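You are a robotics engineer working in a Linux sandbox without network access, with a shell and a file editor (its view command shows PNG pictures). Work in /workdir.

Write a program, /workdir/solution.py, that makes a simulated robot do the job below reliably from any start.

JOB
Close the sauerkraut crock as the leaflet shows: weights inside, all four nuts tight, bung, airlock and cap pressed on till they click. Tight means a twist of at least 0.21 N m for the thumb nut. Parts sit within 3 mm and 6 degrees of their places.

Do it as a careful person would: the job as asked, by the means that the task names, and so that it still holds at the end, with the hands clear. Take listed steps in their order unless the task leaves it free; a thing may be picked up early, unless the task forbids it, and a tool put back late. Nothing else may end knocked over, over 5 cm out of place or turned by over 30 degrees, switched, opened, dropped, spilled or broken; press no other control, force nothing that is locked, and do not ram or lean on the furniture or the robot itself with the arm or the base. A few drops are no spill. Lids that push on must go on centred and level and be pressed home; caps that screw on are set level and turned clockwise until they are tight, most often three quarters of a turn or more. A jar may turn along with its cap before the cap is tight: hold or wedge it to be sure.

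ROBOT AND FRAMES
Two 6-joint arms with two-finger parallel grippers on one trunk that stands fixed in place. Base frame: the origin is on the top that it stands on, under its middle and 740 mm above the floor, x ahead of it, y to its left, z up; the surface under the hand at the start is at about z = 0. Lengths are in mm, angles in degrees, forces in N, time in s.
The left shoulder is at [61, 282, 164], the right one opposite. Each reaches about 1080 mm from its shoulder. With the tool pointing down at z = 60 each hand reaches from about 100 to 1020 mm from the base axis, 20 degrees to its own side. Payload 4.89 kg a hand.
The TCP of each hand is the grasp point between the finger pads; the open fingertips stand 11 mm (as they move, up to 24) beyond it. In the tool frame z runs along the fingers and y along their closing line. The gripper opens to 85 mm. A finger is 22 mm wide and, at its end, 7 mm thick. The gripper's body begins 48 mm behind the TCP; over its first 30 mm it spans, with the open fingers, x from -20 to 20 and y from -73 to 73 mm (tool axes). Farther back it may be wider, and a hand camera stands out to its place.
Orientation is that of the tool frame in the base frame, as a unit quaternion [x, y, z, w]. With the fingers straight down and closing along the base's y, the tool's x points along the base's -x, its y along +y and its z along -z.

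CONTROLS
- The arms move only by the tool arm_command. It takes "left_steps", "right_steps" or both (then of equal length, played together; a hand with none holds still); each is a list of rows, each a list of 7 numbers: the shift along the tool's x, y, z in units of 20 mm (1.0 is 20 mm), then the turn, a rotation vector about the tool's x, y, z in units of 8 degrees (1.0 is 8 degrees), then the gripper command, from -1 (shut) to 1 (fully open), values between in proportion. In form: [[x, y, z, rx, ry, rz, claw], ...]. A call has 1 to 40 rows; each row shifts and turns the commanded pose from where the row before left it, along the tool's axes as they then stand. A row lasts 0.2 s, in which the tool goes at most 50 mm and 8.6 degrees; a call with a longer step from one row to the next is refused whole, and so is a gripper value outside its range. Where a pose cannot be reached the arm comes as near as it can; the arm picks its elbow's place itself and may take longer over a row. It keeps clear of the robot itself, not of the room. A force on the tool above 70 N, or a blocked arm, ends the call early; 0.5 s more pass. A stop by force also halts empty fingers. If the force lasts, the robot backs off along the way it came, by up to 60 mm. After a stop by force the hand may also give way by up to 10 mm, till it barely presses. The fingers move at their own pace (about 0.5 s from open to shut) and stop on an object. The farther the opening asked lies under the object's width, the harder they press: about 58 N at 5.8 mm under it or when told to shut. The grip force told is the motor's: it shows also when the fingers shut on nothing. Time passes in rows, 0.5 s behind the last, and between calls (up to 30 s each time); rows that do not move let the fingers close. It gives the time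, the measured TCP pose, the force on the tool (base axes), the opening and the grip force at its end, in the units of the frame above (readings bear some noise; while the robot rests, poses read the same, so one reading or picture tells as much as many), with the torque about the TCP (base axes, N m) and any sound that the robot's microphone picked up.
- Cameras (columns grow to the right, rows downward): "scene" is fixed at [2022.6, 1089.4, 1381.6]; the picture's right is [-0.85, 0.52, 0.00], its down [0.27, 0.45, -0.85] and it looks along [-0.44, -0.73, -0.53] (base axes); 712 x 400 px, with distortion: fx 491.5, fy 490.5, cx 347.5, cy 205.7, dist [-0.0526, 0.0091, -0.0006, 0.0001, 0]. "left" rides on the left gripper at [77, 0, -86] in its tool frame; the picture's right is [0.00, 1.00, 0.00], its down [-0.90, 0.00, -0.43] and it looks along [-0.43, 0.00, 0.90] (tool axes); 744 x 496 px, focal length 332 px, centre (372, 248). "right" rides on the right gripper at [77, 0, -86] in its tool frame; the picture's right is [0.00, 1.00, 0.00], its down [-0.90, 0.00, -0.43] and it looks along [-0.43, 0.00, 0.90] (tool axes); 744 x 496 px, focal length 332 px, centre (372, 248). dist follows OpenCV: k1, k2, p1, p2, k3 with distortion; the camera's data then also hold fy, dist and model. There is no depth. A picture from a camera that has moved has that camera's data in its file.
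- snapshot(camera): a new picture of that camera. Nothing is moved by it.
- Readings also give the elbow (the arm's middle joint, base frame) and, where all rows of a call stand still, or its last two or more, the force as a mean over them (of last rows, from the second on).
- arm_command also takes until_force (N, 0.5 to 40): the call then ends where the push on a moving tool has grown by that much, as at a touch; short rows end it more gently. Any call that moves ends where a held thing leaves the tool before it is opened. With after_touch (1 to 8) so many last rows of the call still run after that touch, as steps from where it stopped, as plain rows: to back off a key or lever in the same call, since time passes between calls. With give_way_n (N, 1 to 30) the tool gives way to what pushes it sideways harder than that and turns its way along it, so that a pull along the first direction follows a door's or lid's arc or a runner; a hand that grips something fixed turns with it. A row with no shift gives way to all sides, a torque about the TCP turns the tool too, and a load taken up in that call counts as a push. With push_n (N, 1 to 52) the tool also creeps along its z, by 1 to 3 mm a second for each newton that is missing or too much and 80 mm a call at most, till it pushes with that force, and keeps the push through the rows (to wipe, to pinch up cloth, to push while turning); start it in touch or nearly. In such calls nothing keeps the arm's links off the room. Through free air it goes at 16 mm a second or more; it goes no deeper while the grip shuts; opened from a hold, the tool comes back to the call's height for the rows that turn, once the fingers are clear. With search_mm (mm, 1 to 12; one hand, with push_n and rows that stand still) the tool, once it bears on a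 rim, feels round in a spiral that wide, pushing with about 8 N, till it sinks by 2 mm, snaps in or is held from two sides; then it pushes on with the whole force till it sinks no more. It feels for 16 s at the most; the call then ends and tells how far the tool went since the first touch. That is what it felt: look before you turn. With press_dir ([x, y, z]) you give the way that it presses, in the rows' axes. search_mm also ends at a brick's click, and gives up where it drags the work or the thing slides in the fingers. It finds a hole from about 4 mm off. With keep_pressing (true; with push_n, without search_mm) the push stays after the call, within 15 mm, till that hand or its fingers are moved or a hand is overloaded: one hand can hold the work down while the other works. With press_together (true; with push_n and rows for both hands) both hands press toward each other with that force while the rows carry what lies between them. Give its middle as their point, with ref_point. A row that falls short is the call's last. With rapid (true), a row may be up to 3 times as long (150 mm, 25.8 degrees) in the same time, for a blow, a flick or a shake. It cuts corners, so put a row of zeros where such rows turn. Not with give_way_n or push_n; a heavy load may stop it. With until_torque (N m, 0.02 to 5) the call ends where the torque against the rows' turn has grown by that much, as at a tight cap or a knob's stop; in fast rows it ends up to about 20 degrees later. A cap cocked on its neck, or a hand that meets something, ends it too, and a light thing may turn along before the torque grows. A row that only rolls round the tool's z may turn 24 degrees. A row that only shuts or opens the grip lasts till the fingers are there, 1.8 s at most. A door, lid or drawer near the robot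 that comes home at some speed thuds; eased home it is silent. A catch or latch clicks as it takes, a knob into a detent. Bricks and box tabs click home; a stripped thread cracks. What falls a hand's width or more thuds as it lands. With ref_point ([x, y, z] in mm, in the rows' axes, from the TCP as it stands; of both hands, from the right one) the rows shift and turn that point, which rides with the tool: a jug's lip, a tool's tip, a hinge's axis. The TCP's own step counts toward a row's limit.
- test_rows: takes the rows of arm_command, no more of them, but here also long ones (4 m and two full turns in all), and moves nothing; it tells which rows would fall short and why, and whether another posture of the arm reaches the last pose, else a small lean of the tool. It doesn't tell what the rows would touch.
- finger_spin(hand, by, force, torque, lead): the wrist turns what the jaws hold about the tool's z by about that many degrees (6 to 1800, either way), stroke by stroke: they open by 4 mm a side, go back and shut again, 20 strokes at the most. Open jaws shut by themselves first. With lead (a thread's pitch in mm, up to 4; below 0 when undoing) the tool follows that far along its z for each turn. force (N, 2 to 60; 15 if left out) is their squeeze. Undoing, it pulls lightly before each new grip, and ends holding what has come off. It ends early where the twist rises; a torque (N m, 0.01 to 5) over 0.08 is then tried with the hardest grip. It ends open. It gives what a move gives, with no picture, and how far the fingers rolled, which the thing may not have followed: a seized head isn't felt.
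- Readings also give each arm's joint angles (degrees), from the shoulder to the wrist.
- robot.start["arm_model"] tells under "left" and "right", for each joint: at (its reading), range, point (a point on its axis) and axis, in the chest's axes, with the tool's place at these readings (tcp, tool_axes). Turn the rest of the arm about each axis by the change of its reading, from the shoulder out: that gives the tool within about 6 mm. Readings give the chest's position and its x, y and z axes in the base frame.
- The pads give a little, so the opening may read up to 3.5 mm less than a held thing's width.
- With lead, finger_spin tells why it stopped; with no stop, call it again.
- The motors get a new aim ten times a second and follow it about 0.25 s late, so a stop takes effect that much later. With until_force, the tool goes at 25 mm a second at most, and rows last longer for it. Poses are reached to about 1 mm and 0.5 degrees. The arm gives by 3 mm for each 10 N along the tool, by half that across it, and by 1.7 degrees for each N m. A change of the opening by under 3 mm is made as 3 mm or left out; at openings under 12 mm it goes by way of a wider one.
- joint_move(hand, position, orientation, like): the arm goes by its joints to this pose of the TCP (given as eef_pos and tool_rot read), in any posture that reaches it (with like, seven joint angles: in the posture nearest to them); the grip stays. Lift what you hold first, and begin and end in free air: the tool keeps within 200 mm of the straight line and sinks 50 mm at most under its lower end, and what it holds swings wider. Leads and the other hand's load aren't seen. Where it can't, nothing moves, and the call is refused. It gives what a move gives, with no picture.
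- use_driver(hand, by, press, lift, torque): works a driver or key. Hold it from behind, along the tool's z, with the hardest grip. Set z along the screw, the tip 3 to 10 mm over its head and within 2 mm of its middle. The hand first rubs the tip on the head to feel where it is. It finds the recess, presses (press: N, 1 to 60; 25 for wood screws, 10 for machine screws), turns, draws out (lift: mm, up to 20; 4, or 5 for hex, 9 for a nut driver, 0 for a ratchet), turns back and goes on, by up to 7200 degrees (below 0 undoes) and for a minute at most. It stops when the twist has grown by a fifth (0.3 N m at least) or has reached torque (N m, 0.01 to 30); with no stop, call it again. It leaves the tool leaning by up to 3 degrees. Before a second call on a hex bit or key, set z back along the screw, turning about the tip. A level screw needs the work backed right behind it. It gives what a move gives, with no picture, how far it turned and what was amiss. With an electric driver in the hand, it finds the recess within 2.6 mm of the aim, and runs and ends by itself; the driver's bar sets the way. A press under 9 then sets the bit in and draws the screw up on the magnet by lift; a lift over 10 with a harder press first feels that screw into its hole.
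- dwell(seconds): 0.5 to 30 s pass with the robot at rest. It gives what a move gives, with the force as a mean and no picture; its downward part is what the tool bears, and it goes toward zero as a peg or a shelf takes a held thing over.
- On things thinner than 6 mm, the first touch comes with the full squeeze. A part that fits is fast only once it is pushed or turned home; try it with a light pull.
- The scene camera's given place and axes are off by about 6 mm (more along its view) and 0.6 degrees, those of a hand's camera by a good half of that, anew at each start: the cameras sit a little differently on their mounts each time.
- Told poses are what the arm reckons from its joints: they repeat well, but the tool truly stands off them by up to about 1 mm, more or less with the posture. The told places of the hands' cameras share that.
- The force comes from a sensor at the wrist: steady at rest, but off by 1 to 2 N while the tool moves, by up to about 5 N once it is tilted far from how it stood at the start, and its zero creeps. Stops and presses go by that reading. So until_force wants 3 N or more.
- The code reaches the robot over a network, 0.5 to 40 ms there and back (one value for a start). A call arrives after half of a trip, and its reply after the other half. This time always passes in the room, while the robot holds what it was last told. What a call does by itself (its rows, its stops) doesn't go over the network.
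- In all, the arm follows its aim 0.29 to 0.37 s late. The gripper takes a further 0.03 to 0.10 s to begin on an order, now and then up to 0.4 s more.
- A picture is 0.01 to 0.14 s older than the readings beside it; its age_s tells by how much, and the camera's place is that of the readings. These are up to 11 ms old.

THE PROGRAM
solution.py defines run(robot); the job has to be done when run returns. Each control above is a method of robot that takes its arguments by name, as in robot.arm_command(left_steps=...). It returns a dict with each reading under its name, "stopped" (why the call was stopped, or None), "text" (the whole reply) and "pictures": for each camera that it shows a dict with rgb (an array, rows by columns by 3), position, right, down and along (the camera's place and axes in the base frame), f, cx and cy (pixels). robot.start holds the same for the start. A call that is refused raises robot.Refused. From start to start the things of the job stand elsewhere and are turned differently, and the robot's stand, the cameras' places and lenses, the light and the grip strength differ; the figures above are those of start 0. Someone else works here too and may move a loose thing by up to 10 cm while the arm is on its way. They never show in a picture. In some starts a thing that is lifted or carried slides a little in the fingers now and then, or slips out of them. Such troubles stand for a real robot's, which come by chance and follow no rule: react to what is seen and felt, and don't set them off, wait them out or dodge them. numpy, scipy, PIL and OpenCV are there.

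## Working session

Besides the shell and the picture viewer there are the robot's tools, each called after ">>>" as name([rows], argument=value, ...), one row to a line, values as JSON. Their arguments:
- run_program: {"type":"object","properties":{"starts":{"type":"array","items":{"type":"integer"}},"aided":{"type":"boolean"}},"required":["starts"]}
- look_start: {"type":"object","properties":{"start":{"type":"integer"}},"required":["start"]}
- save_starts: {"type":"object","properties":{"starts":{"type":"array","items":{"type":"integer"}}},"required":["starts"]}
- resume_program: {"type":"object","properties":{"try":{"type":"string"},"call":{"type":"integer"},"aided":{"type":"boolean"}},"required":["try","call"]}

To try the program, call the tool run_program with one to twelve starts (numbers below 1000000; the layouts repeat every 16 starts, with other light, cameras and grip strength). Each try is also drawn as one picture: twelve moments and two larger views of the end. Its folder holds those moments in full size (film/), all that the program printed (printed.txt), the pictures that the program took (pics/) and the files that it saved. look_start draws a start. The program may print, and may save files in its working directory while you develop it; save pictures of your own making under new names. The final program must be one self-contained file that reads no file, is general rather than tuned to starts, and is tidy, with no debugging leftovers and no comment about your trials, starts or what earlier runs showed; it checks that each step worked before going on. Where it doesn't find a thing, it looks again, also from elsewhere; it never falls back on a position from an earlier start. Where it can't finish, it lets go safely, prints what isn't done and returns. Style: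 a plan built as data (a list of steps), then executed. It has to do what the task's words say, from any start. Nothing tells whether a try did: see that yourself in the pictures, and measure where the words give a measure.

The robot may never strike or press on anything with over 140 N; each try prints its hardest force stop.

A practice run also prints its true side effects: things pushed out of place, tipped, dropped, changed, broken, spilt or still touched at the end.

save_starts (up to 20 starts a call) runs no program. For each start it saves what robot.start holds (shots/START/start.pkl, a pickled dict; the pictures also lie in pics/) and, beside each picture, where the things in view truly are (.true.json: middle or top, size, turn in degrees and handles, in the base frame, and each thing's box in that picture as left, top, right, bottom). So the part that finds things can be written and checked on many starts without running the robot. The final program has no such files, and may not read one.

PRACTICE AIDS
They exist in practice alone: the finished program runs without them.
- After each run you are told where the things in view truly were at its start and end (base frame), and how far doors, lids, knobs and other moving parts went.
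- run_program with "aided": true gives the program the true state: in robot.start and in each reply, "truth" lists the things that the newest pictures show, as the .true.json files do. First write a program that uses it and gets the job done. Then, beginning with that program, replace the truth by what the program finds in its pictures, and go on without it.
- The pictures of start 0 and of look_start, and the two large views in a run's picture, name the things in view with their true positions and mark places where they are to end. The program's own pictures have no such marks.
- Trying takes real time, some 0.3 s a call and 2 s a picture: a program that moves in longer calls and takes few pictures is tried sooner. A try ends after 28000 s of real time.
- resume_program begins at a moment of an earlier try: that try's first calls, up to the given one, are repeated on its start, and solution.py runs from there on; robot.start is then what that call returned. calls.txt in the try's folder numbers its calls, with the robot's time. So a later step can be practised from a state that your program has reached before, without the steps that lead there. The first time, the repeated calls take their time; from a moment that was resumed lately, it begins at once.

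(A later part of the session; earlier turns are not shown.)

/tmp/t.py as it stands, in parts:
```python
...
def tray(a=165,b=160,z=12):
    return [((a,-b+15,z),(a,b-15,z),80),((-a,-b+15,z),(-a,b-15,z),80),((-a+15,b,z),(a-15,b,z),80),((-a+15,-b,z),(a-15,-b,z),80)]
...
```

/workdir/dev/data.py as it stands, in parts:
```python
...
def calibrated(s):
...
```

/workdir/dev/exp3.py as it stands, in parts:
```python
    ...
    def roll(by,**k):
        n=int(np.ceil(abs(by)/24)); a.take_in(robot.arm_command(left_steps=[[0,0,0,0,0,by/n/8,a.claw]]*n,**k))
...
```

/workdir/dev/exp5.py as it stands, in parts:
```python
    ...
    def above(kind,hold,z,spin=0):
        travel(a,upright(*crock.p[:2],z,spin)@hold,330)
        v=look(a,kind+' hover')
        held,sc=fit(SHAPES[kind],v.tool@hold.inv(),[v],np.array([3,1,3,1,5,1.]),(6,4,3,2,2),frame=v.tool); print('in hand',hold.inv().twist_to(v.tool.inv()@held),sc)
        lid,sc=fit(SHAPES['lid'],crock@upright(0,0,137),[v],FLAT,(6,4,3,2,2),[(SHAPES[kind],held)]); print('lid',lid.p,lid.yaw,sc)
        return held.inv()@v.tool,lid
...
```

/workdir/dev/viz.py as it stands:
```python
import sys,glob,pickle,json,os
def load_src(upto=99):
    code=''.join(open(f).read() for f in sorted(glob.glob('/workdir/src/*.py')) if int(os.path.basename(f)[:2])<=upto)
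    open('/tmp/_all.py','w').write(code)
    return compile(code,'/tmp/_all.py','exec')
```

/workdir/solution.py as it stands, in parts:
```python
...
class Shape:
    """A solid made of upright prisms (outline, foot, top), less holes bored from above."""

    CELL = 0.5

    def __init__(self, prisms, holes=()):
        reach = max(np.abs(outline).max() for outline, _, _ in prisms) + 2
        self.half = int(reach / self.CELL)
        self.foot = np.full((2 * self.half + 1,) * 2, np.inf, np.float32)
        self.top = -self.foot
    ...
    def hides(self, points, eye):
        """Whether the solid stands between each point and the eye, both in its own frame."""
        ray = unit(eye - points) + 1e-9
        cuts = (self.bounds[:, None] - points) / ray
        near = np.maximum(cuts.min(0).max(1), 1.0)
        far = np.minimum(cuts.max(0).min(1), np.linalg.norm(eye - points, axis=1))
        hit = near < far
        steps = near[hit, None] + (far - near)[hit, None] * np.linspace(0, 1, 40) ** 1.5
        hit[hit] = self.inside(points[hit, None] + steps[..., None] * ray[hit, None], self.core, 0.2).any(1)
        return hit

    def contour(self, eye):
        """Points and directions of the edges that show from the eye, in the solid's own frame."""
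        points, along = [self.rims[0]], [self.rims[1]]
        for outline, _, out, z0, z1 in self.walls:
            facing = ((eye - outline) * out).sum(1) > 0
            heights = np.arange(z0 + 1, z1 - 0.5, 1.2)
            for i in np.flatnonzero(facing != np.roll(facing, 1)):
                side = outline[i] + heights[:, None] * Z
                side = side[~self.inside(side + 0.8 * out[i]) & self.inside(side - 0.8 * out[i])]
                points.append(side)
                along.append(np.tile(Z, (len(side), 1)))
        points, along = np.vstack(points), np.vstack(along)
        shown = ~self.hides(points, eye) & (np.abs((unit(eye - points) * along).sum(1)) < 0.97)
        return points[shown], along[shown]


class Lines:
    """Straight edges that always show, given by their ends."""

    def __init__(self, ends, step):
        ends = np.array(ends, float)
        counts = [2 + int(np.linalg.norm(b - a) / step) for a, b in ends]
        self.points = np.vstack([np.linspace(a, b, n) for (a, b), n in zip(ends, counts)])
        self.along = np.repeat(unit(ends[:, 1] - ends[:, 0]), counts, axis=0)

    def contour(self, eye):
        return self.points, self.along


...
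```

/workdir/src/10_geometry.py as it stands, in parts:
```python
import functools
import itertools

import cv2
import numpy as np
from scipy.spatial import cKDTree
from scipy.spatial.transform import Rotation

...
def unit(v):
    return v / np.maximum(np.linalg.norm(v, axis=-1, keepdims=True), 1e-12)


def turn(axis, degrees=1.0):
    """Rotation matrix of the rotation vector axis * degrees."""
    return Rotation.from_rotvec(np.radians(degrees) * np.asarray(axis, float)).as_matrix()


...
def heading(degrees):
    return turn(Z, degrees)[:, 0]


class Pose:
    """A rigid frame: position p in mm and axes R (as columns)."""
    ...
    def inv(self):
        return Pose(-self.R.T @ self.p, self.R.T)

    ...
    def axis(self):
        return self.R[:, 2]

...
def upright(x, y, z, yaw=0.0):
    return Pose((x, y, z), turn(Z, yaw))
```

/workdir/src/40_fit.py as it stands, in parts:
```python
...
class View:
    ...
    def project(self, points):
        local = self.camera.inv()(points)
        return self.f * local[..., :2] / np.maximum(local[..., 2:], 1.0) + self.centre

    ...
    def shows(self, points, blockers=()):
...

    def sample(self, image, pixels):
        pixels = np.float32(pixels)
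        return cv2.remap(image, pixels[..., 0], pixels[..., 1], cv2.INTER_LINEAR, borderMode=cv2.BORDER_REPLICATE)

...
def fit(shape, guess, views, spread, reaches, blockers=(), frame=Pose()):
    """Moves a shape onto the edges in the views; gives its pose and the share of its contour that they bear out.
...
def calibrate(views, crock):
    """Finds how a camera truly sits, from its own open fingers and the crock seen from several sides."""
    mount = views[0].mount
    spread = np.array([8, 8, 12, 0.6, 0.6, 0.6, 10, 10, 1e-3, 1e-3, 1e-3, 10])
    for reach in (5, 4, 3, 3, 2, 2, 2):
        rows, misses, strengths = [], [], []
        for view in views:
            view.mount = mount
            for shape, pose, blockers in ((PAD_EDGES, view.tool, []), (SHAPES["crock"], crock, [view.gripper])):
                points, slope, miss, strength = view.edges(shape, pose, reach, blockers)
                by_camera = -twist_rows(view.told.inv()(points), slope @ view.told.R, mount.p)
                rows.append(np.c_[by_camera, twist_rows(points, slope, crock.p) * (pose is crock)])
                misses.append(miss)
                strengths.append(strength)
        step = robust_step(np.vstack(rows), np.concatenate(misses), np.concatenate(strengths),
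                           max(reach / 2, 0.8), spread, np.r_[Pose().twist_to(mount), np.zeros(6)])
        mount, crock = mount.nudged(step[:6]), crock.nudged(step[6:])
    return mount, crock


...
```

View /tmp/m1.png

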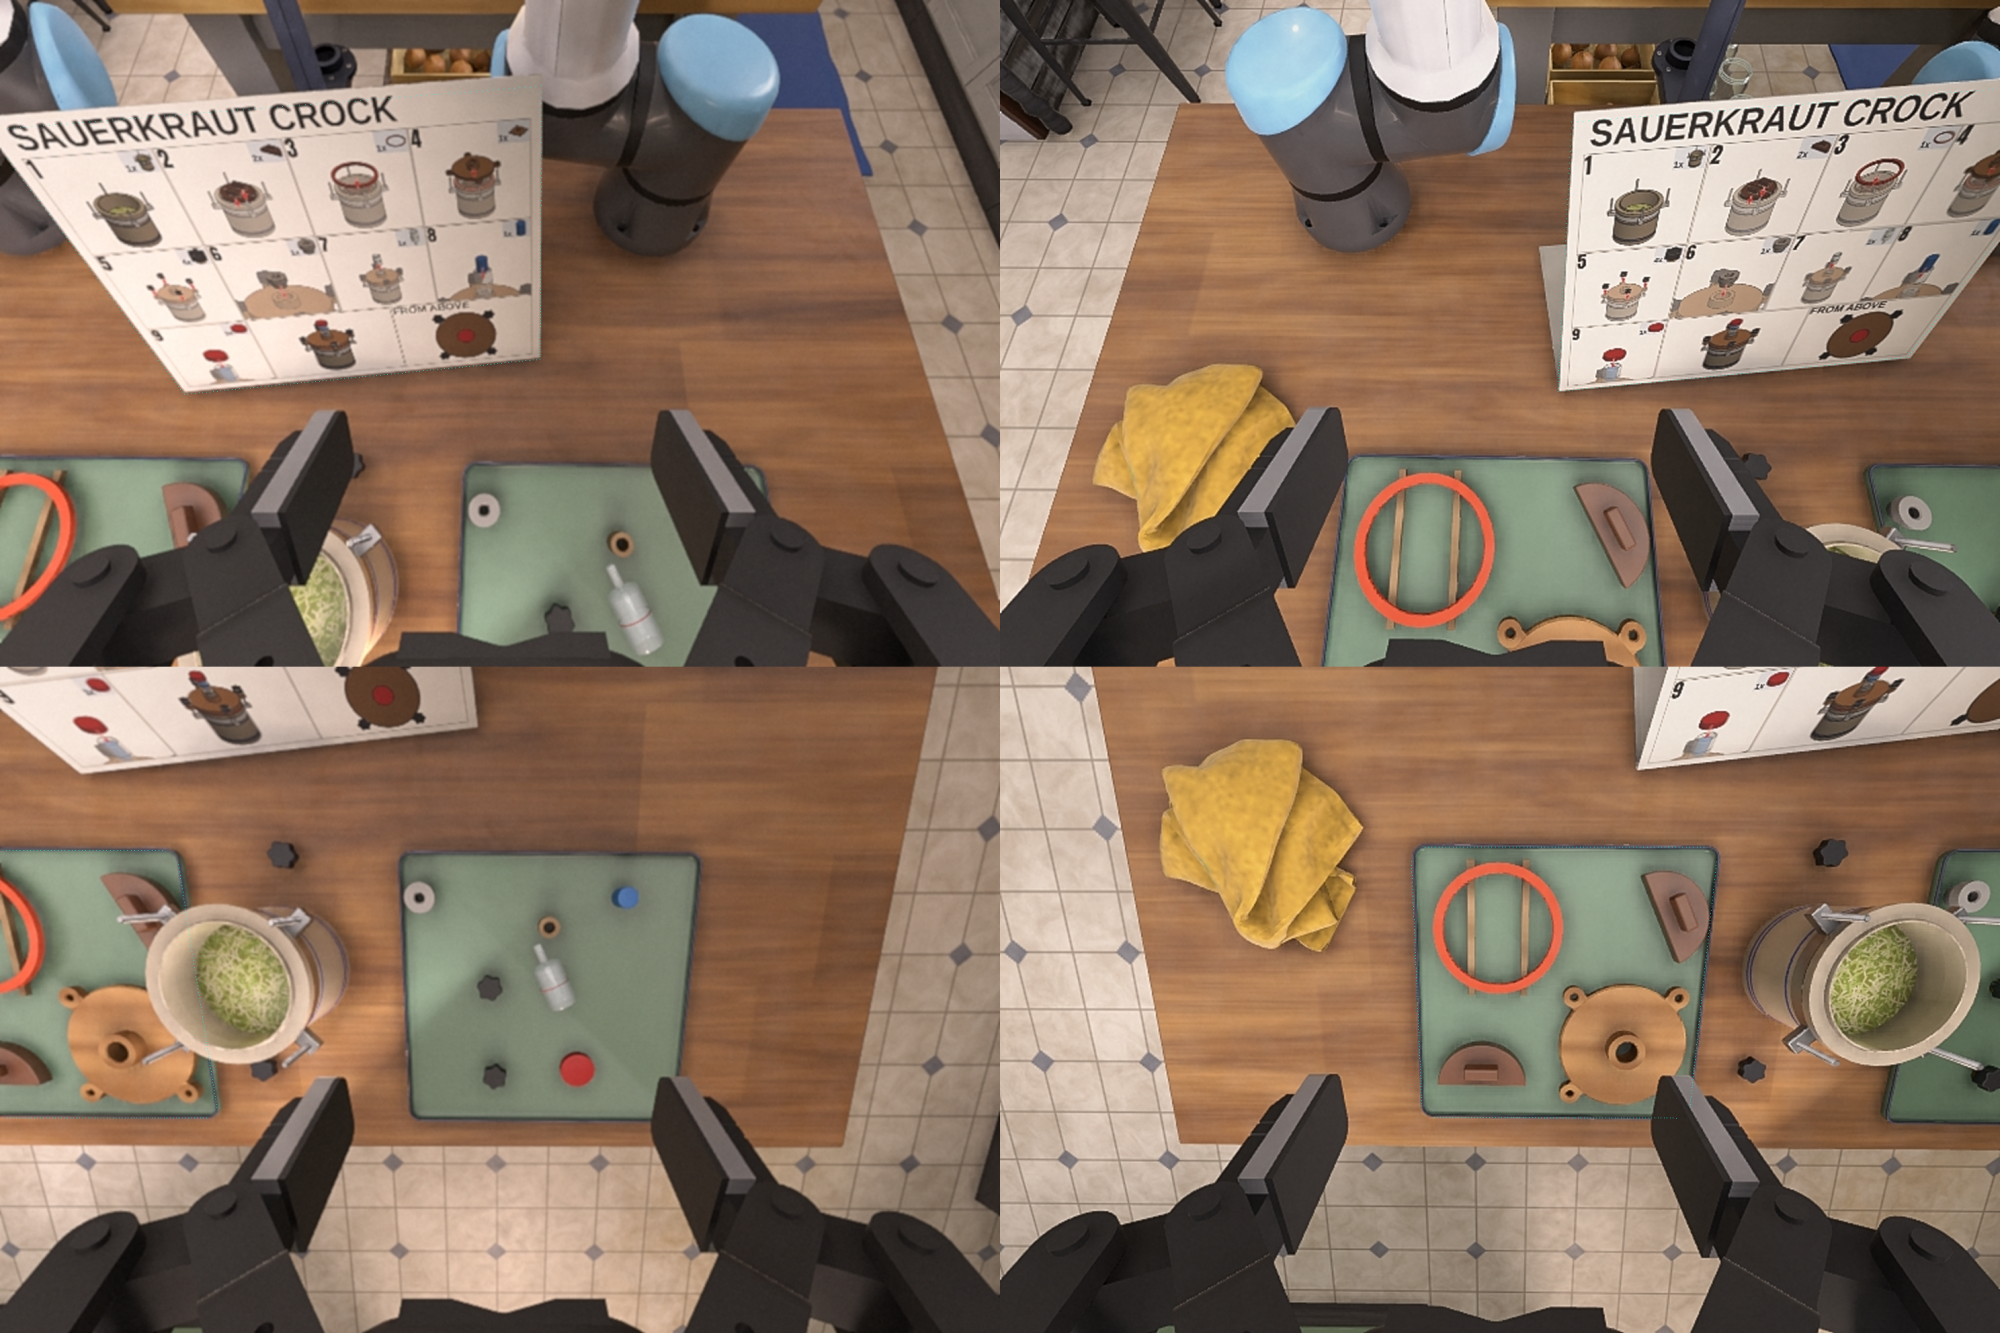

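```bash
cd /workdir && cp -r src src_v0 && python3 - <<'EOF'
s=open('src/10_geometry.py').read()
s=s.replace("import functools\nimport itertools\n","import functools\nimport itertools\nimport re\nfrom dataclasses import dataclass\n").replace("from scipy.spatial import cKDTree\n","from scipy import fft, ndimage\nfrom scipy.spatial import cKDTree\n")
open('src/10_geometry.py','w').write(s)
EOF
cat > src/20_shapes.py <<'EOF'
# ---------------------------------------------------------------- shapes

def circle(radius, at=(0, 0), lobes=0, depth=0.0):
    a = np.linspace(0, 2 * np.pi, int(np.clip(5 * radius, 24, 144)), endpoint=False)
    r = radius - depth * (1 - np.cos(lobes * a)) / 2
    return np.c_[r * np.cos(a), r * np.sin(a)] + at[:2]


def polygon(corners, step=1.5):
    corners = np.asarray(corners, float)
    sides = []
    for a, b in zip(corners, np.roll(corners, -1, 0)):
        n = max(1, round(np.linalg.norm(b - a) / step))
        sides.append(a + (np.arange(n)[:, None] + 0.5) / n * (b - a))
    return np.vstack(sides)


def box(x0, x1, y0, y1, yaw=0.0, step=1.5):
    return polygon([(x0, y0), (x1, y0), (x1, y1), (x0, y1)], step) @ turn(Z, yaw)[:2, :2].T


def half_disc(radius, gap):
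    a = np.linspace(np.arcsin(gap / radius), np.pi - np.arcsin(gap / radius), 100)
    return polygon(np.c_[radius * np.cos(a), radius * np.sin(a)])


def stack(outline, heights):
    return np.vstack([np.c_[outline, np.full(len(outline), z)] for z in heights])


class Shape:
    """A solid made of upright prisms (outline, foot, top), less holes bored from above."""

    CELL = 0.5

    def __init__(self, prisms, holes=()):
        reach = max(np.abs(outline).max() for outline, _, _ in prisms) + 2
        self.half = int(reach / self.CELL)
        self.foot = np.full((2 * self.half + 1,) * 2, np.inf, np.float32)
        self.top = -self.foot
        for outline, z0, z1 in prisms:
            cells = self._cells(outline)
            self.foot[cells] = np.minimum(self.foot[cells], z0)
            self.top[cells] = np.maximum(self.top[cells], z1)
        for outline, z0, _ in holes:
            self.top[self._cells(outline)] = z0
        self.core = cv2.erode(self.top, np.ones((3, 3)))
        self.walls = [self._wall(*p) for p in prisms] + [self._wall(o[::-1], a, b) for o, a, b in holes]
        self.rims = np.concatenate([self._rim(wall, end) for wall in self.walls for end in (0, 1)], axis=1)
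        self.pieces = [stack(outline, heights) for outline, *heights in prisms]
        self.bounds = np.array([np.vstack(self.pieces).min(0), np.vstack(self.pieces).max(0)])
        self.middle = self.bounds.mean(0)
        tops = np.concatenate([self._rim(wall, 1) for wall in self.walls], axis=1)
        self.crown = tops[:, ~self.hides(tops[0], 1e4 * Z)]
        cells = 6 * np.argwhere((self.top > self.foot)[::6, ::6])
        self.skin = np.vstack([np.c_[(cells - self.half) * self.CELL, self.top[tuple(cells.T)]]]
                              + [stack(o, np.linspace(z0, z1, 2 + int((z1 - z0) / 3))) for o, z0, z1 in (*prisms, *holes)])

    def _cells(self, outline):
        mask = np.zeros(self.foot.shape, np.uint8)
        cv2.fillPoly(mask, [np.int32((outline[:, ::-1] / self.CELL + self.half) * 16)], 1, shift=4)
        return mask > 0

    @staticmethod
    def _wall(outline, z0, z1):
        along = unit(np.roll(outline, -1, 0) - np.roll(outline, 1, 0))
        flat = np.zeros(len(outline))
        return np.c_[outline, flat], np.c_[along, flat], np.c_[along[:, 1], -along[:, 0], flat], z0, z1

    def _rim(self, wall, end):
        points, along, out, *heights = wall
        points = points + heights[end] * Z
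        within = points + (0.2 - 0.4 * end) * Z
        free = self.inside(within - 0.8 * out) & ~self.inside(within + 0.8 * out)
        return np.array([points[free], along[free]])

    def inside(self, points, top=None, depth=0.0):
        cell = np.clip(np.rint(points[..., :2] / self.CELL) + self.half, 0, 2 * self.half).astype(int)
        cell, z = (cell[..., 0], cell[..., 1]), points[..., 2]
        return (z > self.foot[cell] + depth) & (z < (self.top if top is None else top)[cell] - depth)

    def hides(self, points, eye):
        """Whether the solid stands between each point and the eye, both in its own frame."""
        ray = unit(eye - points) + 1e-9
        cuts = (self.bounds[:, None] - points) / ray
        near = np.maximum(cuts.min(0).max(1), 1.0)
        far = np.minimum(cuts.max(0).min(1), np.linalg.norm(eye - points, axis=1))
        hit = near < far
        steps = near[hit, None] + (far - near)[hit, None] * np.linspace(0, 1, 40) ** 1.5
        hit[hit] = self.inside(points[hit, None] + steps[..., None] * ray[hit, None], self.core, 0.2).any(1)
        return hit

    def contour(self, eye):
        """Points and directions of the edges that show from the eye, in the solid's own frame."""
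        points, along = [self.rims[0]], [self.rims[1]]
        for outline, _, out, z0, z1 in self.walls:
            facing = ((eye - outline) * out).sum(1) > 0
            ends = np.flatnonzero(facing != np.roll(facing, 1))
            heights = np.arange(z0 + 1, z1 - 0.5, 1.2)[:, None, None]
            side, outward = outline[ends] + heights * Z, 0.8 * out[ends]
            points.append(side[~self.inside(side + outward) & self.inside(side - outward)])
            along.append(np.tile(Z, (len(points[-1]), 1)))
        points, along = np.vstack(points), np.vstack(along)
        shown = ~self.hides(points, eye) & (np.abs((unit(eye - points) * along).sum(1)) < 0.97)
        return points[shown], along[shown]


class Lines:
    """Straight edges that always show, given by their ends."""

    def __init__(self, ends, step):
        ends = np.array(ends, float)
        counts = [2 + int(np.linalg.norm(b - a) / step) for a, b in ends]
        self.points = np.vstack([np.linspace(a, b, n) for (a, b), n in zip(ends, counts)])
        self.along = np.repeat(unit(ends[:, 1] - ends[:, 0]), counts, axis=0)

    def contour(self, eye):
        return self.points, self.along


class Easel(Lines):
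    """A sloping sheet on a prop: the solid of a side profile (x, z), whose first side is the sheet."""

    def __init__(self, profile, half_width):
        corners = [(x, side * half_width, z) for (x, z), side in zip(np.array(profile)[[0, 0, 1, 1]], (-1, 1, 1, -1))]
        super().__init__(list(zip(corners, np.roll(corners, -1, 0))), 4.0)
        self.crown = np.array([self.points, self.along])[:, np.abs(self.along[:, 2]) < 0.1]
        self.skin = stack(polygon(profile, 6.0), np.linspace(-half_width, half_width, 71))[:, [0, 2, 1]]
        self.pieces, self.middle = [self.skin[::7]], np.zeros(3)

    def hides(self, points, eye):
        return np.zeros(len(points), bool)


EOF
cat > src/30_parts.py <<'EOF'
# ---------------------------------------------------------------- the things on the table

TABLE = np.array([(90.0, -640.0), (760.0, 680.0)])
TRAY_FLOOR = 4.0
STUD_YAWS = (45, 225, 135, 315)
STUDS = [84.0 * heading(yaw) for yaw in STUD_YAWS]


@dataclass(frozen=True)
class Grip:
    """Where the pads take a part: they close across width, and reach down to the height low on it."""
    width: float
    low: float
    leans: tuple = (0, 15, 30, 45, 60)
    offset: float = 0.0
    spins: int = 24
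    squeeze: float = 0.0


@dataclass(frozen=True)
class Kind:
    """A kind of thing. It looks the same after a turn by period; rests are the tilts at which it can lie."""
    shape: object
    count: int = 1
    period: float = 0.0
    colour: str = ""
    rests: tuple = (0,)
    grip: Grip = None


KINDS = {
    "crock": Kind(Shape([(circle(65.5), 0, 120.5), (circle(72), 120.5, 130.3), (circle(58), 130.3, 134.3)]
                        + [(box(60, 91.3, -7.7, 7.7, yaw), 101, 111.5) for yaw in STUD_YAWS]
                        + [(circle(3, at), 111.5, 160) for at in STUDS], [(circle(56), 88, 134.3)]), period=90),
    "leaflet": Kind(Easel([(96, 5), (-52, 261), (-96, 0)], 210), period=360),
    "tray": Kind(Shape([(box(-164.5, 164.5, -159.5, 159.5, step=4), 0, 12)],
                       [(box(-160, 160, -155, 155, step=4), TRAY_FLOOR, 12)]), count=2, period=180),
    "stand": Kind(Shape([(circle(11), 0, 22)], [(circle(6), 0, 22)])),
    "weight": Kind(Shape([(half_disc(52.8, 2.2), 0, 17), (box(-19.7, 19.7, 16.3, 29.7), 17, 35)]),
                   count=2, period=360, grip=Grip(14, 21, (0, 15), offset=23, spins=2)),
    "gasket": Kind(Shape([(circle(71), 0, 7)], [(circle(60.7), 0, 7)]), grip=Grip(11, 1.5, (0, 15), offset=66)),
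    "lid": Kind(Shape([(circle(73.2), 0, 12), (circle(20.8), 12, 30)] + [(circle(12, at), 0, 12) for at in STUDS]
                      + [(box(70, 80, -10.5, 10.5, yaw), 0, 12) for yaw in STUD_YAWS],
                      [(circle(12.1), 0, 30)] + [(circle(4, at), 0, 12) for at in STUDS]),
                period=90, grip=Grip(42, 15, (0, 15, 30))),
    "cap": Kind(Shape([(circle(20.4), 0, 11.5)]), colour="red", rests=(0, 90), grip=Grip(41, 2.5, (0, 15, 30, 45))),
    "float": Kind(Shape([(circle(11), 0, 31)]), colour="blue", rests=(0, 90), grip=Grip(22, 23)),
    "nut": Kind(Shape([(circle(7.5), 0, 7), (circle(14.8, lobes=6, depth=2.6), 7, 19.5)]), count=4, period=60,
                colour="dark", rests=(0, 43, 90, 180), grip=Grip(30, 8)),
    "cup": Kind(Shape([(circle(4.5), 0, 24), (circle(17), 24, 74.5)]),
                colour="pale", rests=(90, 0), grip=Grip(34, 38, (0, 15, 30, 45, 60))),
    "bung": Kind(Shape([(circle(11), 0, 13), (circle(16), 13, 23)], [(circle(5.2), 0, 23)]),
                 colour="pale", rests=(0, 68, 180), grip=Grip(32, 14, squeeze=29)),
}


@dataclass(eq=False)
class Thing:
    """A thing where it was last seen, with how well the pictures bore that out."""
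    kind: str
    pose: Pose
    score: float = 1.0
    fitted: bool = False

    @property
    def shape(self):
        return KINDS[self.kind].shape

    @property
    def body(self):
        return self.shape, self.pose

    @property
    def middle(self):
        return self.pose(self.shape.middle)


def floor_under(point, things):
    """The height of the table or tray under a point."""
    trays = [thing for thing in things if thing.kind == "tray"]
    return TRAY_FLOOR * any(tray.shape.inside(tray.pose.inv()(np.r_[point[:2], 1.0])) for tray in trays)


def lying(shape, tilt, azimuth, at, floor):
    """The pose of a shape that rests on the floor with its middle over a point."""
    R = turn(Z, azimuth) @ turn(Y, tilt)
    lowest = (np.vstack(shape.pieces) @ R[2]).min()
    return Pose(np.r_[at[:2] - (R @ shape.middle)[:2], floor - lowest], R)


# ---------------------------------------------------------------- the gripper

EOF
sed -n '/^FULL_OPENING/,$p' src_v0/30_parts.py >> src/30_parts.py
python3 - <<'EOF'
s=open('/workdir/src/40_fit.py').read()
s=s.replace('SHAPES["crock"]','KINDS["crock"].shape')
s=s.replace('''    def sample(self, image, pixels):''','''    def cover(self, bodies):
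        """The pixels that these bodies cover."""
        mask = np.zeros(self.rgb.shape[:2], np.uint8)
        for shape, pose in bodies:
            for piece in shape.pieces:
                cv2.fillConvexPoly(mask, cv2.convexHull(np.int32(self.project(pose(piece)).clip(-2e4, 2e4))), 1)
        return mask

    @functools.cached_property
    def colours(self):
        """For each colour of the small parts, how much each pixel looks like it."""
        red, green, blue = np.moveaxis(self.tone, 2, 0)
        light = (red + green + blue) / 3 + 0.01
        ground = cv2.medianBlur(np.uint8(250 * light[::4, ::4]), 45) / np.float32(250)
        light, a, b = light / cv2.resize(ground + 0.01, light.shape[::-1]), (red - green) / light, (blue - green) / light
        grey = np.exp(-(a / 0.08) ** 2 - (b / 0.07) ** 2)
        return {"red": np.clip((a + b - 0.15) / 0.2, 0, 1), "blue": np.clip((b - a - 0.1) / 0.2, 0, 1),
                "dark": grey * np.clip((1.0 - light) / 0.12, 0, 1), "pale": grey * np.clip((light - 0.92) / 0.12, 0, 1)}

    def sample(self, image, pixels):''')
open('/workdir/src/40_fit.py','w').write(s)
EOF
cat > src/45_find.py <<'EOF'
# ---------------------------------------------------------------- finding things

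FLAT = np.array([10, 10, 0, 0, 0, 10.0])
LOOSE = np.array([10, 10, 4, 12, 12, 30.0])
REACHES = (8, 6, 4, 3, 2, 2)
SURE = 0.3


class Overhead:
    """Views laid onto level planes and merged, as if an area were seen from straight above."""

    CELL = 2.0

    def __init__(self, views, area, blockers):
        self.views, self.corner = views, area[0]
        self.grid = area[0] + self.CELL * np.moveaxis(np.indices(np.int32((area[1] - area[0]) / self.CELL)), 0, 2)
        self.masks = [np.float32(1 - cv2.dilate(view.cover([view.gripper, *blockers]), np.ones((5, 5)))) for view in views]

    def merge(self, height, measure):
        """The mean over the views of measure(view, lay), where lay puts an image onto the plane at this height."""
        total, weights = 0.0, 2e-7
        for view, mask in zip(self.views, self.masks):
            camera = view.camera
            x, y, z = np.r_[self.corner, height] - camera.p
            lens = np.array([[view.f, 0, view.centre[0]], [0, view.f, view.centre[1]], [0, 0, 1]])
            warp = lens @ camera.R.T @ np.array([[0, self.CELL, x], [self.CELL, 0, y], [0, 0, z]])
            lay = functools.partial(cv2.warpPerspective, M=warp, dsize=self.grid.shape[1::-1],
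                                    flags=cv2.INTER_LINEAR | cv2.WARP_INVERSE_MAP)
            away = self.grid - camera.p[:2]
            ahead = away @ camera.axis[:2] + z * camera.axis[2] > 0
            weight = cv2.erode(lay(mask), np.ones((3, 3))) * ahead / ((away ** 2).sum(2) + z * z)
            total, weights = total + weight * measure(view, lay), weights + weight
        return total / weights

    def edges(self, height):
        """The edges on a plane, as complex numbers with their strength and twice their direction."""
        def measure(view, lay):
            tone = lay(view.tone)
            field = ((cv2.Sobel(tone, -1, 0, 1) + 1j * cv2.Sobel(tone, -1, 1, 0)) ** 2).sum(2)
            return field / (np.abs(field) + 0.06)
        return self.merge(height, measure)

    def peaks(self, response, count, apart):
        """The cells of the highest peaks."""
        cells = np.argwhere((response == ndimage.maximum_filter(response, int(apart / self.CELL) * 2 + 1)) & (response > 0.1))
        return sorted(map(tuple, cells), key=lambda cell: -response[cell])[:count]

    def by_outline(self, kind, floor):
        """Upright poses at which the edges match the kind's outline from above."""
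        points, along = kind.shape.crown
        levels = 4 * np.round(points[:, 2] / 4)
        size = [fft.next_fast_len(n + int(np.abs(points[:, :2]).max() / self.CELL)) for n in self.grid.shape[:2]]
        spectra = {level: fft.fft2(np.complex64(self.edges(floor + points[levels == level, 2].mean())), size)
                   for level in set(levels) if np.mean(levels == level) > 0.08}
        yaws = np.arange(0, kind.period or 1, np.degrees(5 / np.linalg.norm(points[:, :2], axis=1).max()))
        responses = []
        for yaw in yaws:
            R, total = turn(Z, yaw)[:2], 0
            cells, normals = np.int32(np.rint(points @ R.T / self.CELL)) % size, (along @ R.T @ [1j, -1]) ** 2
            for level, spectrum in spectra.items():
                stamp = np.zeros(size, np.complex64)
                np.add.at(stamp, tuple(cells[levels == level].T), normals[levels == level])
                total = total + spectrum * fft.fft2(stamp).conj()
            responses.append(cv2.GaussianBlur(fft.ifft2(total).real[:self.grid.shape[0], :self.grid.shape[1]], (0, 0), 0.7))
        responses = np.array(responses) / len(points)
        return [upright(*self.grid[cell], floor, yaws[responses[(..., *cell)].argmax()])
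                for cell in self.peaks(responses.max(0), kind.count + 3, 16)]

    def by_colour(self, kind, height):
        """Points at which a blot of the kind's colour stands out."""
        blots = self.merge(height, lambda view, lay: lay(view.colours[kind.colour]))
        radius = kind.shape.bounds[1, 0] / self.CELL
        response = ndimage.gaussian_filter(blots, 0.5 * radius) - ndimage.gaussian_filter(blots, 2 * radius)
        return [self.grid[cell] for cell in self.peaks(response, kind.count + 2, 14)]


def best_views(views, point, blockers, count=4):
    """The nearest views that show a point."""
    showing = [view for view in views if view.shows(point[None], [view.gripper, *blockers])[0]]
    return sorted(showing, key=lambda view: np.linalg.norm(view.camera.p - point))[:count]


def colour_share(kind, pose, views, blockers):
    """How much of what shows of a part at this pose has the part's colour."""
    points = pose(kind.shape.middle + 0.8 * (kind.shape.skin[::12] - kind.shape.middle))
    shares = [view.sample(view.colours[kind.colour], view.project(points)[None])[0][view.shows(points, [view.gripper, *blockers])]
              for view in views]
    return float(np.sum(np.concatenate(shares)) / (sum(map(len, shares)) + 1))


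def refit(name, guess, views, spread, blockers, reaches=REACHES, frame=Pose()):
    """The thing as the views show it near a guess; its score counts both edges and colour."""
    kind = KINDS[name]
    pose, score = fit(kind.shape, guess, views, spread, reaches, blockers, frame)
    if kind.colour and score:
        score *= min(1.0, colour_share(kind, pose, views, blockers) / 0.5)
    return Thing(name, pose, score)


def find(name, views, known, area=TABLE, floor=None):
    """The things of a kind that the views show in an area, apart from the known ones; best first."""
    kind = KINDS[name]
    blockers = [thing.body for thing in known if thing.kind not in ("tray", "gasket")]
    overhead = Overhead(views, area, blockers)
    level = floor if floor is not None else TRAY_FLOOR * (name not in ("crock", "leaflet", "tray"))
    found = []
    if kind.colour:
        spots = {}
        for tilt in kind.rests:
            height = lying(kind.shape, tilt, 0, Z, level)(kind.shape.middle)[2]
            spots.setdefault(round(height / 25), (height, []))[1].append(tilt)
        for height, tilts in spots.values():
            for spot in overhead.by_colour(kind, height):
                near = best_views(views, np.r_[spot, height], blockers)
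                ground = floor_under(spot, known) if floor is None else floor
                guesses = [lying(kind.shape, tilt, azimuth, spot, ground) for tilt in tilts
                           for azimuth in (range(0, 360, 30) if tilt % 180 else range(0, kind.period or 1, 20))]
                rough = sorted((refit(name, guess, near, LOOSE, blockers, (6, 4)) for guess in guesses if near), key=lambda t: -t.score)
                found += [refit(name, thing.pose, near, LOOSE, blockers, (4, 3, 2, 2)) for thing in rough[:3]]
    else:
        for guess in overhead.by_outline(kind, level):
            near = best_views(views, guess(kind.shape.middle), [], 5) if name not in ("leaflet", "tray") else views
            if near:
                found.append(refit(name, guess, near, FLAT if not kind.grip else LOOSE, blockers))
    kept = []
    for thing in sorted(found, key=lambda t: -t.score):
        if all(np.linalg.norm(thing.middle - other.middle) > 24 for other in kept):
            kept.append(thing)
    return kept


EOF
cat > dev/t_find.py <<'EOF'
import os; os.environ['UPTO']='45'
exec(open('/workdir/dev/data.py').read())
import time
NAME={'kraut crock':'crock','crock leaflet':'leaflet','lid tray':'tray','airlock tray':'tray','stoneware weight':'weight','crock gasket':'gasket','crock lid':'lid','airlock cap':'cap','airlock float':'float','thumb nut':'nut','airlock cup':'cup','rubber bung':'bung'}
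for s in map(int,sys.argv[1:]):
    V,T=calibrated(s); known=[]; out=[]
    for name,kind in KINDS.items():
        t0=time.time()
        W=[v for v in V if (v.tag=='leaflet')==(name=='leaflet') and v.tag!='near']
        F=find(name,W,known); known+=F[:kind.count]
        d=[]
        for f in F[:kind.count]:
            C=[t for t in T if NAME[t['name']]==name]
            if not C: d.append(f'{f.score:.2f}'); continue
            t=min(C,key=lambda t:np.linalg.norm(f.middle[:2]-t['centre'][:2])); e=f.middle-t['centre']
            if not kind.grip: e[2]=0
            dy=(f.pose.yaw-t['yaw']+90*(name=='leaflet')+kind.period/2)%kind.period-kind.period/2 if kind.period>60 else 0
            bad=np.abs(e).max()>3 or abs(f.pose.tilt-t['tilt'])>7 or abs(dy)>3
            d.append(f'{f.score:.2f}'+(f' !!{e} yaw{dy:.0f} tilt{f.pose.tilt:.0f}/{t["tilt"]}' if bad else ''))
        out.append(f"{name} {' '.join(d)}"+(' MISSING' if len(F)<kind.count else '')+(f' ({F[kind.count].score:.2f})' if len(F)>kind.count else '')+f' {time.time()-t0:.0f}s')
    print(s,' | '.join(out),flush=True)
EOF
export OMP_NUM_THREADS=1 OPENBLAS_NUM_THREADS=1; (python3 dev/t_find.py 0 1 5 > /tmp/a.txt 2>&1 & python3 dev/t_find.py 8 9 7 > /tmp/b.txt 2>&1; wait); cat /tmp/a.txt /tmp/b.txt
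```

```text
0 crock 0.63 (0.18) 2s | leaflet 0.58 (0.32) 3s | tray 0.53 0.44 (0.31) 2s | stand 0.76 (0.35) 0s | weight 0.69 0.63 (0.35) 1s | gasket 0.71 (0.21) 1s | lid 0.67 (0.23) 1s | cap 0.79 (0.23) 1s | float 0.79 0s | nut 0.81 0.80 0.75 0.74 (0.18) 4s | cup 0.50 (0.32) 2s | bung 0.80 (0.37) 1s
1 crock 0.64 (0.24) 1s | leaflet 0.51 !![ 3.1 -0.9  0. ] yaw-0 tilt0/0 (0.37) 3s | tray 0.51 0.50 (0.32) 2s | stand 0.63 (0.36) 0s | weight 0.71 0.63 (0.47) 1s | gasket 0.66 !![ 2.3 -0.2 -4.1] yaw0 tilt3/0 (0.20) 0s | lid 0.69 (0.35) 1s | cap 0.77 (0.31) 1s | float 0.82 0s | nut 0.83 0.83 0.77 0.63 !![ 0.7  0.9 -2.4] yaw0 tilt8/0 (0.15) 4s | cup 0.71 (0.33) 1s | bung 0.80 (0.41) 1s
5 crock 0.66 (0.20) 2s | leaflet 0.65 !![-10.1   1.6   0. ] yaw0 tilt0/0 (0.44) 2s | tray 0.54 0.48 (0.37) 2s | stand 0.76 (0.38) 0s | weight 0.73 0.62 (0.33) 1s | gasket 0.77 (0.30) 1s | lid 0.78 (0.24) 1s | cap 0.85 (0.19) 1s | float 0.78 0s | nut 0.85 !![-1.2  1.7 -3.2] yaw0 tilt2/0 0.80 0.76 !![-0.9  1.9 -3.5] yaw0 tilt3/0 0.74 (0.16) 3s | cup 0.36 !![ 201.2 -933.8  -10.2] yaw0 tilt100/90 (0.29) 1s | bung 0.67 (0.40) 1s
8 crock 0.64 (0.16) 2s | leaflet 0.52 !![-6.9  0.2  0. ] yaw-1 tilt0/0 (0.46) 3s | tray 0.48 0.43 (0.30) 2s | stand 0.67 (0.42) 0s | weight 0.74 !![-1.5 -3.7  0.2] yaw-1 tilt1/0 0.64 (0.46) 1s | gasket 0.73 (0.24) 1s | lid 0.72 (0.26) 1s | cap 0.75 (0.30) 1s | float 0.76 0s | nut 0.82 !![ 0.6  0.  -3.3] yaw0 tilt1/0 0.82 0.80 0.70 (0.44) 3s | cup 0.53 !![ 299.8 -913.9   -7. ] yaw0 tilt97/90 (0.46) 2s | bung 0.76 (0.43) 1s
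9 crock 0.67 (0.20) 2s | leaflet 0.63 (0.39) 3s | tray 0.52 0.48 (0.31) 2s | stand 0.79 (0.43) 0s | weight 0.64 0.56 (0.41) 1s | gasket 0.74 (0.21) 0s | lid 0.78 (0.25) 1s | cap 0.86 (0.37) 1s | float 0.86 0s | nut 0.75 0.72 !![ 0.7  0.6 -3.8] yaw0 tilt9/3 0.71 !![ 0.8  1.1 -3.1] yaw0 tilt4/0 0.67 (0.32) 4s | cup 0.64 !![-16.   18.7  -0.4] yaw0 tilt88/90 (0.49) 1s | bung 0.79 (0.46) 1s
Traceback (most recent call last):
  File "/workdir/dev/t_find.py", line 13, in <module>
    C=[t for t in T if NAME[t['name']]==name]
                       ~~~~^^^^^^^^^^^
KeyError: 'yellow t-shirt'
```

```bash
cd /workdir; ls -la . src dev runs | head -120; wc -l src/*.py; nproc; free -g
```

```text
.:
total 64
drwxr-xr-x  9 agent agent  4096 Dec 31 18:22 .
drwxr-xr-x 22 root  root   4096 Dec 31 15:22 ..
drwxr-xr-x  2 agent agent  4096 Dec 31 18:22 dev
drwxr-xr-x  2 agent agent  4096 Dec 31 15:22 pics
drwxr-xr-x 31 agent agent  4096 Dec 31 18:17 runs
drwxr-xr-x 28 agent agent  4096 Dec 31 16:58 shots
-rw-r--r--  1 agent agent 27704 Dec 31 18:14 solution.py
drwxr-xr-x  2 agent agent  4096 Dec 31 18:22 src
drwxr-xr-x  2 agent agent  4096 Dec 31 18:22 src_v0
drwxr-xr-x  3 agent agent  4096 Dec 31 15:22 start0

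dev:
total 88
drwxr-xr-x 2 agent agent 4096 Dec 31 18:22 .
drwxr-xr-x 9 agent agent 4096 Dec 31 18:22 ..
-rw-r--r-- 1 agent agent 2488 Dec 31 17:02 ba0.py
-rw-r--r-- 1 agent agent 3190 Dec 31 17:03 ba1.py
-rw-r--r-- 1 agent agent 1911 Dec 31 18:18 data.py
-rw-r--r-- 1 agent agent 6803 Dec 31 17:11 dims.py
-rw-r--r-- 1 agent agent 2118 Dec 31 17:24 exp2.py
-rw-r--r-- 1 agent agent 2930 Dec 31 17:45 exp3.py
-rw-r--r-- 1 agent agent 2877 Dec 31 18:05 exp4.py
-rw-r--r-- 1 agent agent 4269 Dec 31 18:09 exp5.py
-rw-r--r-- 1 agent agent 1266 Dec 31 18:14 exp6.py
-rw-r--r-- 1 agent agent 1910 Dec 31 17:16 exp_head.py
-rw-r--r-- 1 agent agent  584 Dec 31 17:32 exp_res.py
-rw-r--r-- 1 agent agent 1546 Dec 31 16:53 lib0.py
-rw-r--r-- 1 agent agent  718 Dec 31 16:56 mont.py
-rw-r--r-- 1 agent agent 1350 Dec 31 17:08 t1.py
-rw-r--r-- 1 agent agent 1576 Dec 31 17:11 t2.py
-rw-r--r-- 1 agent agent 1015 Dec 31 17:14 t3.py
-rw-r--r-- 1 agent agent 1452 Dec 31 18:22 t_find.py
-rw-r--r-- 1 agent agent  261 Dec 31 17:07 viz.py

runs:
total 124
drwxr-xr-x 31 agent agent 4096 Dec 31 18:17 .
drwxr-xr-x  9 agent agent 4096 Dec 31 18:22 ..
drwxr-xr-x  3 agent agent 4096 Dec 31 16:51 002_start1
drwxr-xr-x  4 agent agent 4096 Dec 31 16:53 003_start0
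drwxr-xr-x  4 agent agent 4096 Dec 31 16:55 004_start0
drwxr-xr-x  4 agent agent 4096 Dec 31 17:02 006_start0
drwxr-xr-x  4 agent agent 4096 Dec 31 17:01 006_start2
drwxr-xr-x  4 agent agent 4096 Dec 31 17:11 007_start0
drwxr-xr-x  4 agent agent 4096 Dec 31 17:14 008_start0
drwxr-xr-x  4 agent agent 4096 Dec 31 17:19 009_start0
drwxr-xr-x  4 agent agent 4096 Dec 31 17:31 010_start0
drwxr-xr-x  4 agent agent 4096 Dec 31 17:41 011_start0
drwxr-xr-x  4 agent agent 4096 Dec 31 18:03 012_start0
drwxr-xr-x  4 agent agent 4096 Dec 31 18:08 013_start0
drwxr-xr-x  4 agent agent 4096 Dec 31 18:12 014_start0
drwxr-xr-x  4 agent agent 4096 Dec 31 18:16 015_start16
drwxr-xr-x  4 agent agent 4096 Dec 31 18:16 015_start17
drwxr-xr-x  4 agent agent 4096 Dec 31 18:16 015_start18
drwxr-xr-x  4 agent agent 4096 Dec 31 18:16 015_start19
drwxr-xr-x  4 agent agent 4096 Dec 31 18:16 015_start20
drwxr-xr-x  4 agent agent 4096 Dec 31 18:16 015_start21
drwxr-xr-x  4 agent agent 4096 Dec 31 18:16 015_start22
drwxr-xr-x  4 agent agent 4096 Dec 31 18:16 015_start23
drwxr-xr-x  4 agent agent 4096 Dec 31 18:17 016_start24
drwxr-xr-x  4 agent agent 4096 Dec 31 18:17 016_start25
drwxr-xr-x  4 agent agent 4096 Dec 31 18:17 016_start26
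drwxr-xr-x  4 agent agent 4096 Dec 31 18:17 016_start27
drwxr-xr-x  4 agent agent 4096 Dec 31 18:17 016_start28
drwxr-xr-x  4 agent agent 4096 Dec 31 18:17 016_start29
drwxr-xr-x  4 agent agent 4096 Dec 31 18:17 016_start30
drwxr-xr-x  4 agent agent 4096 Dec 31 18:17 016_start31

src:
total 52
drwxr-xr-x 2 agent agent 4096 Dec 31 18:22 .
drwxr-xr-x 9 agent agent 4096 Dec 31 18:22 ..
-rw-r--r-- 1 agent agent 2229 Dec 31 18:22 10_geometry.py
-rw-r--r-- 1 agent agent 6355 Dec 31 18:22 20_shapes.py
-rw-r--r-- 1 agent agent 6130 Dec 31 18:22 30_parts.py
-rw-r--r-- 1 agent agent 8138 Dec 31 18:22 40_fit.py
-rw-r--r-- 1 agent agent 7316 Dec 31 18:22 45_find.py
-rw-r--r-- 1 agent agent 6581 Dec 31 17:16 50_arm.py
   87 src/10_geometry.py
  134 src/20_shapes.py
  134 src/30_parts.py
  159 src/40_fit.py
  131 src/45_find.py
  132 src/50_arm.py
  777 total
2
               total        used        free      shared  buff/cache   available
Mem:               3           0           3           0           0           3
Swap:              0           0           0
```

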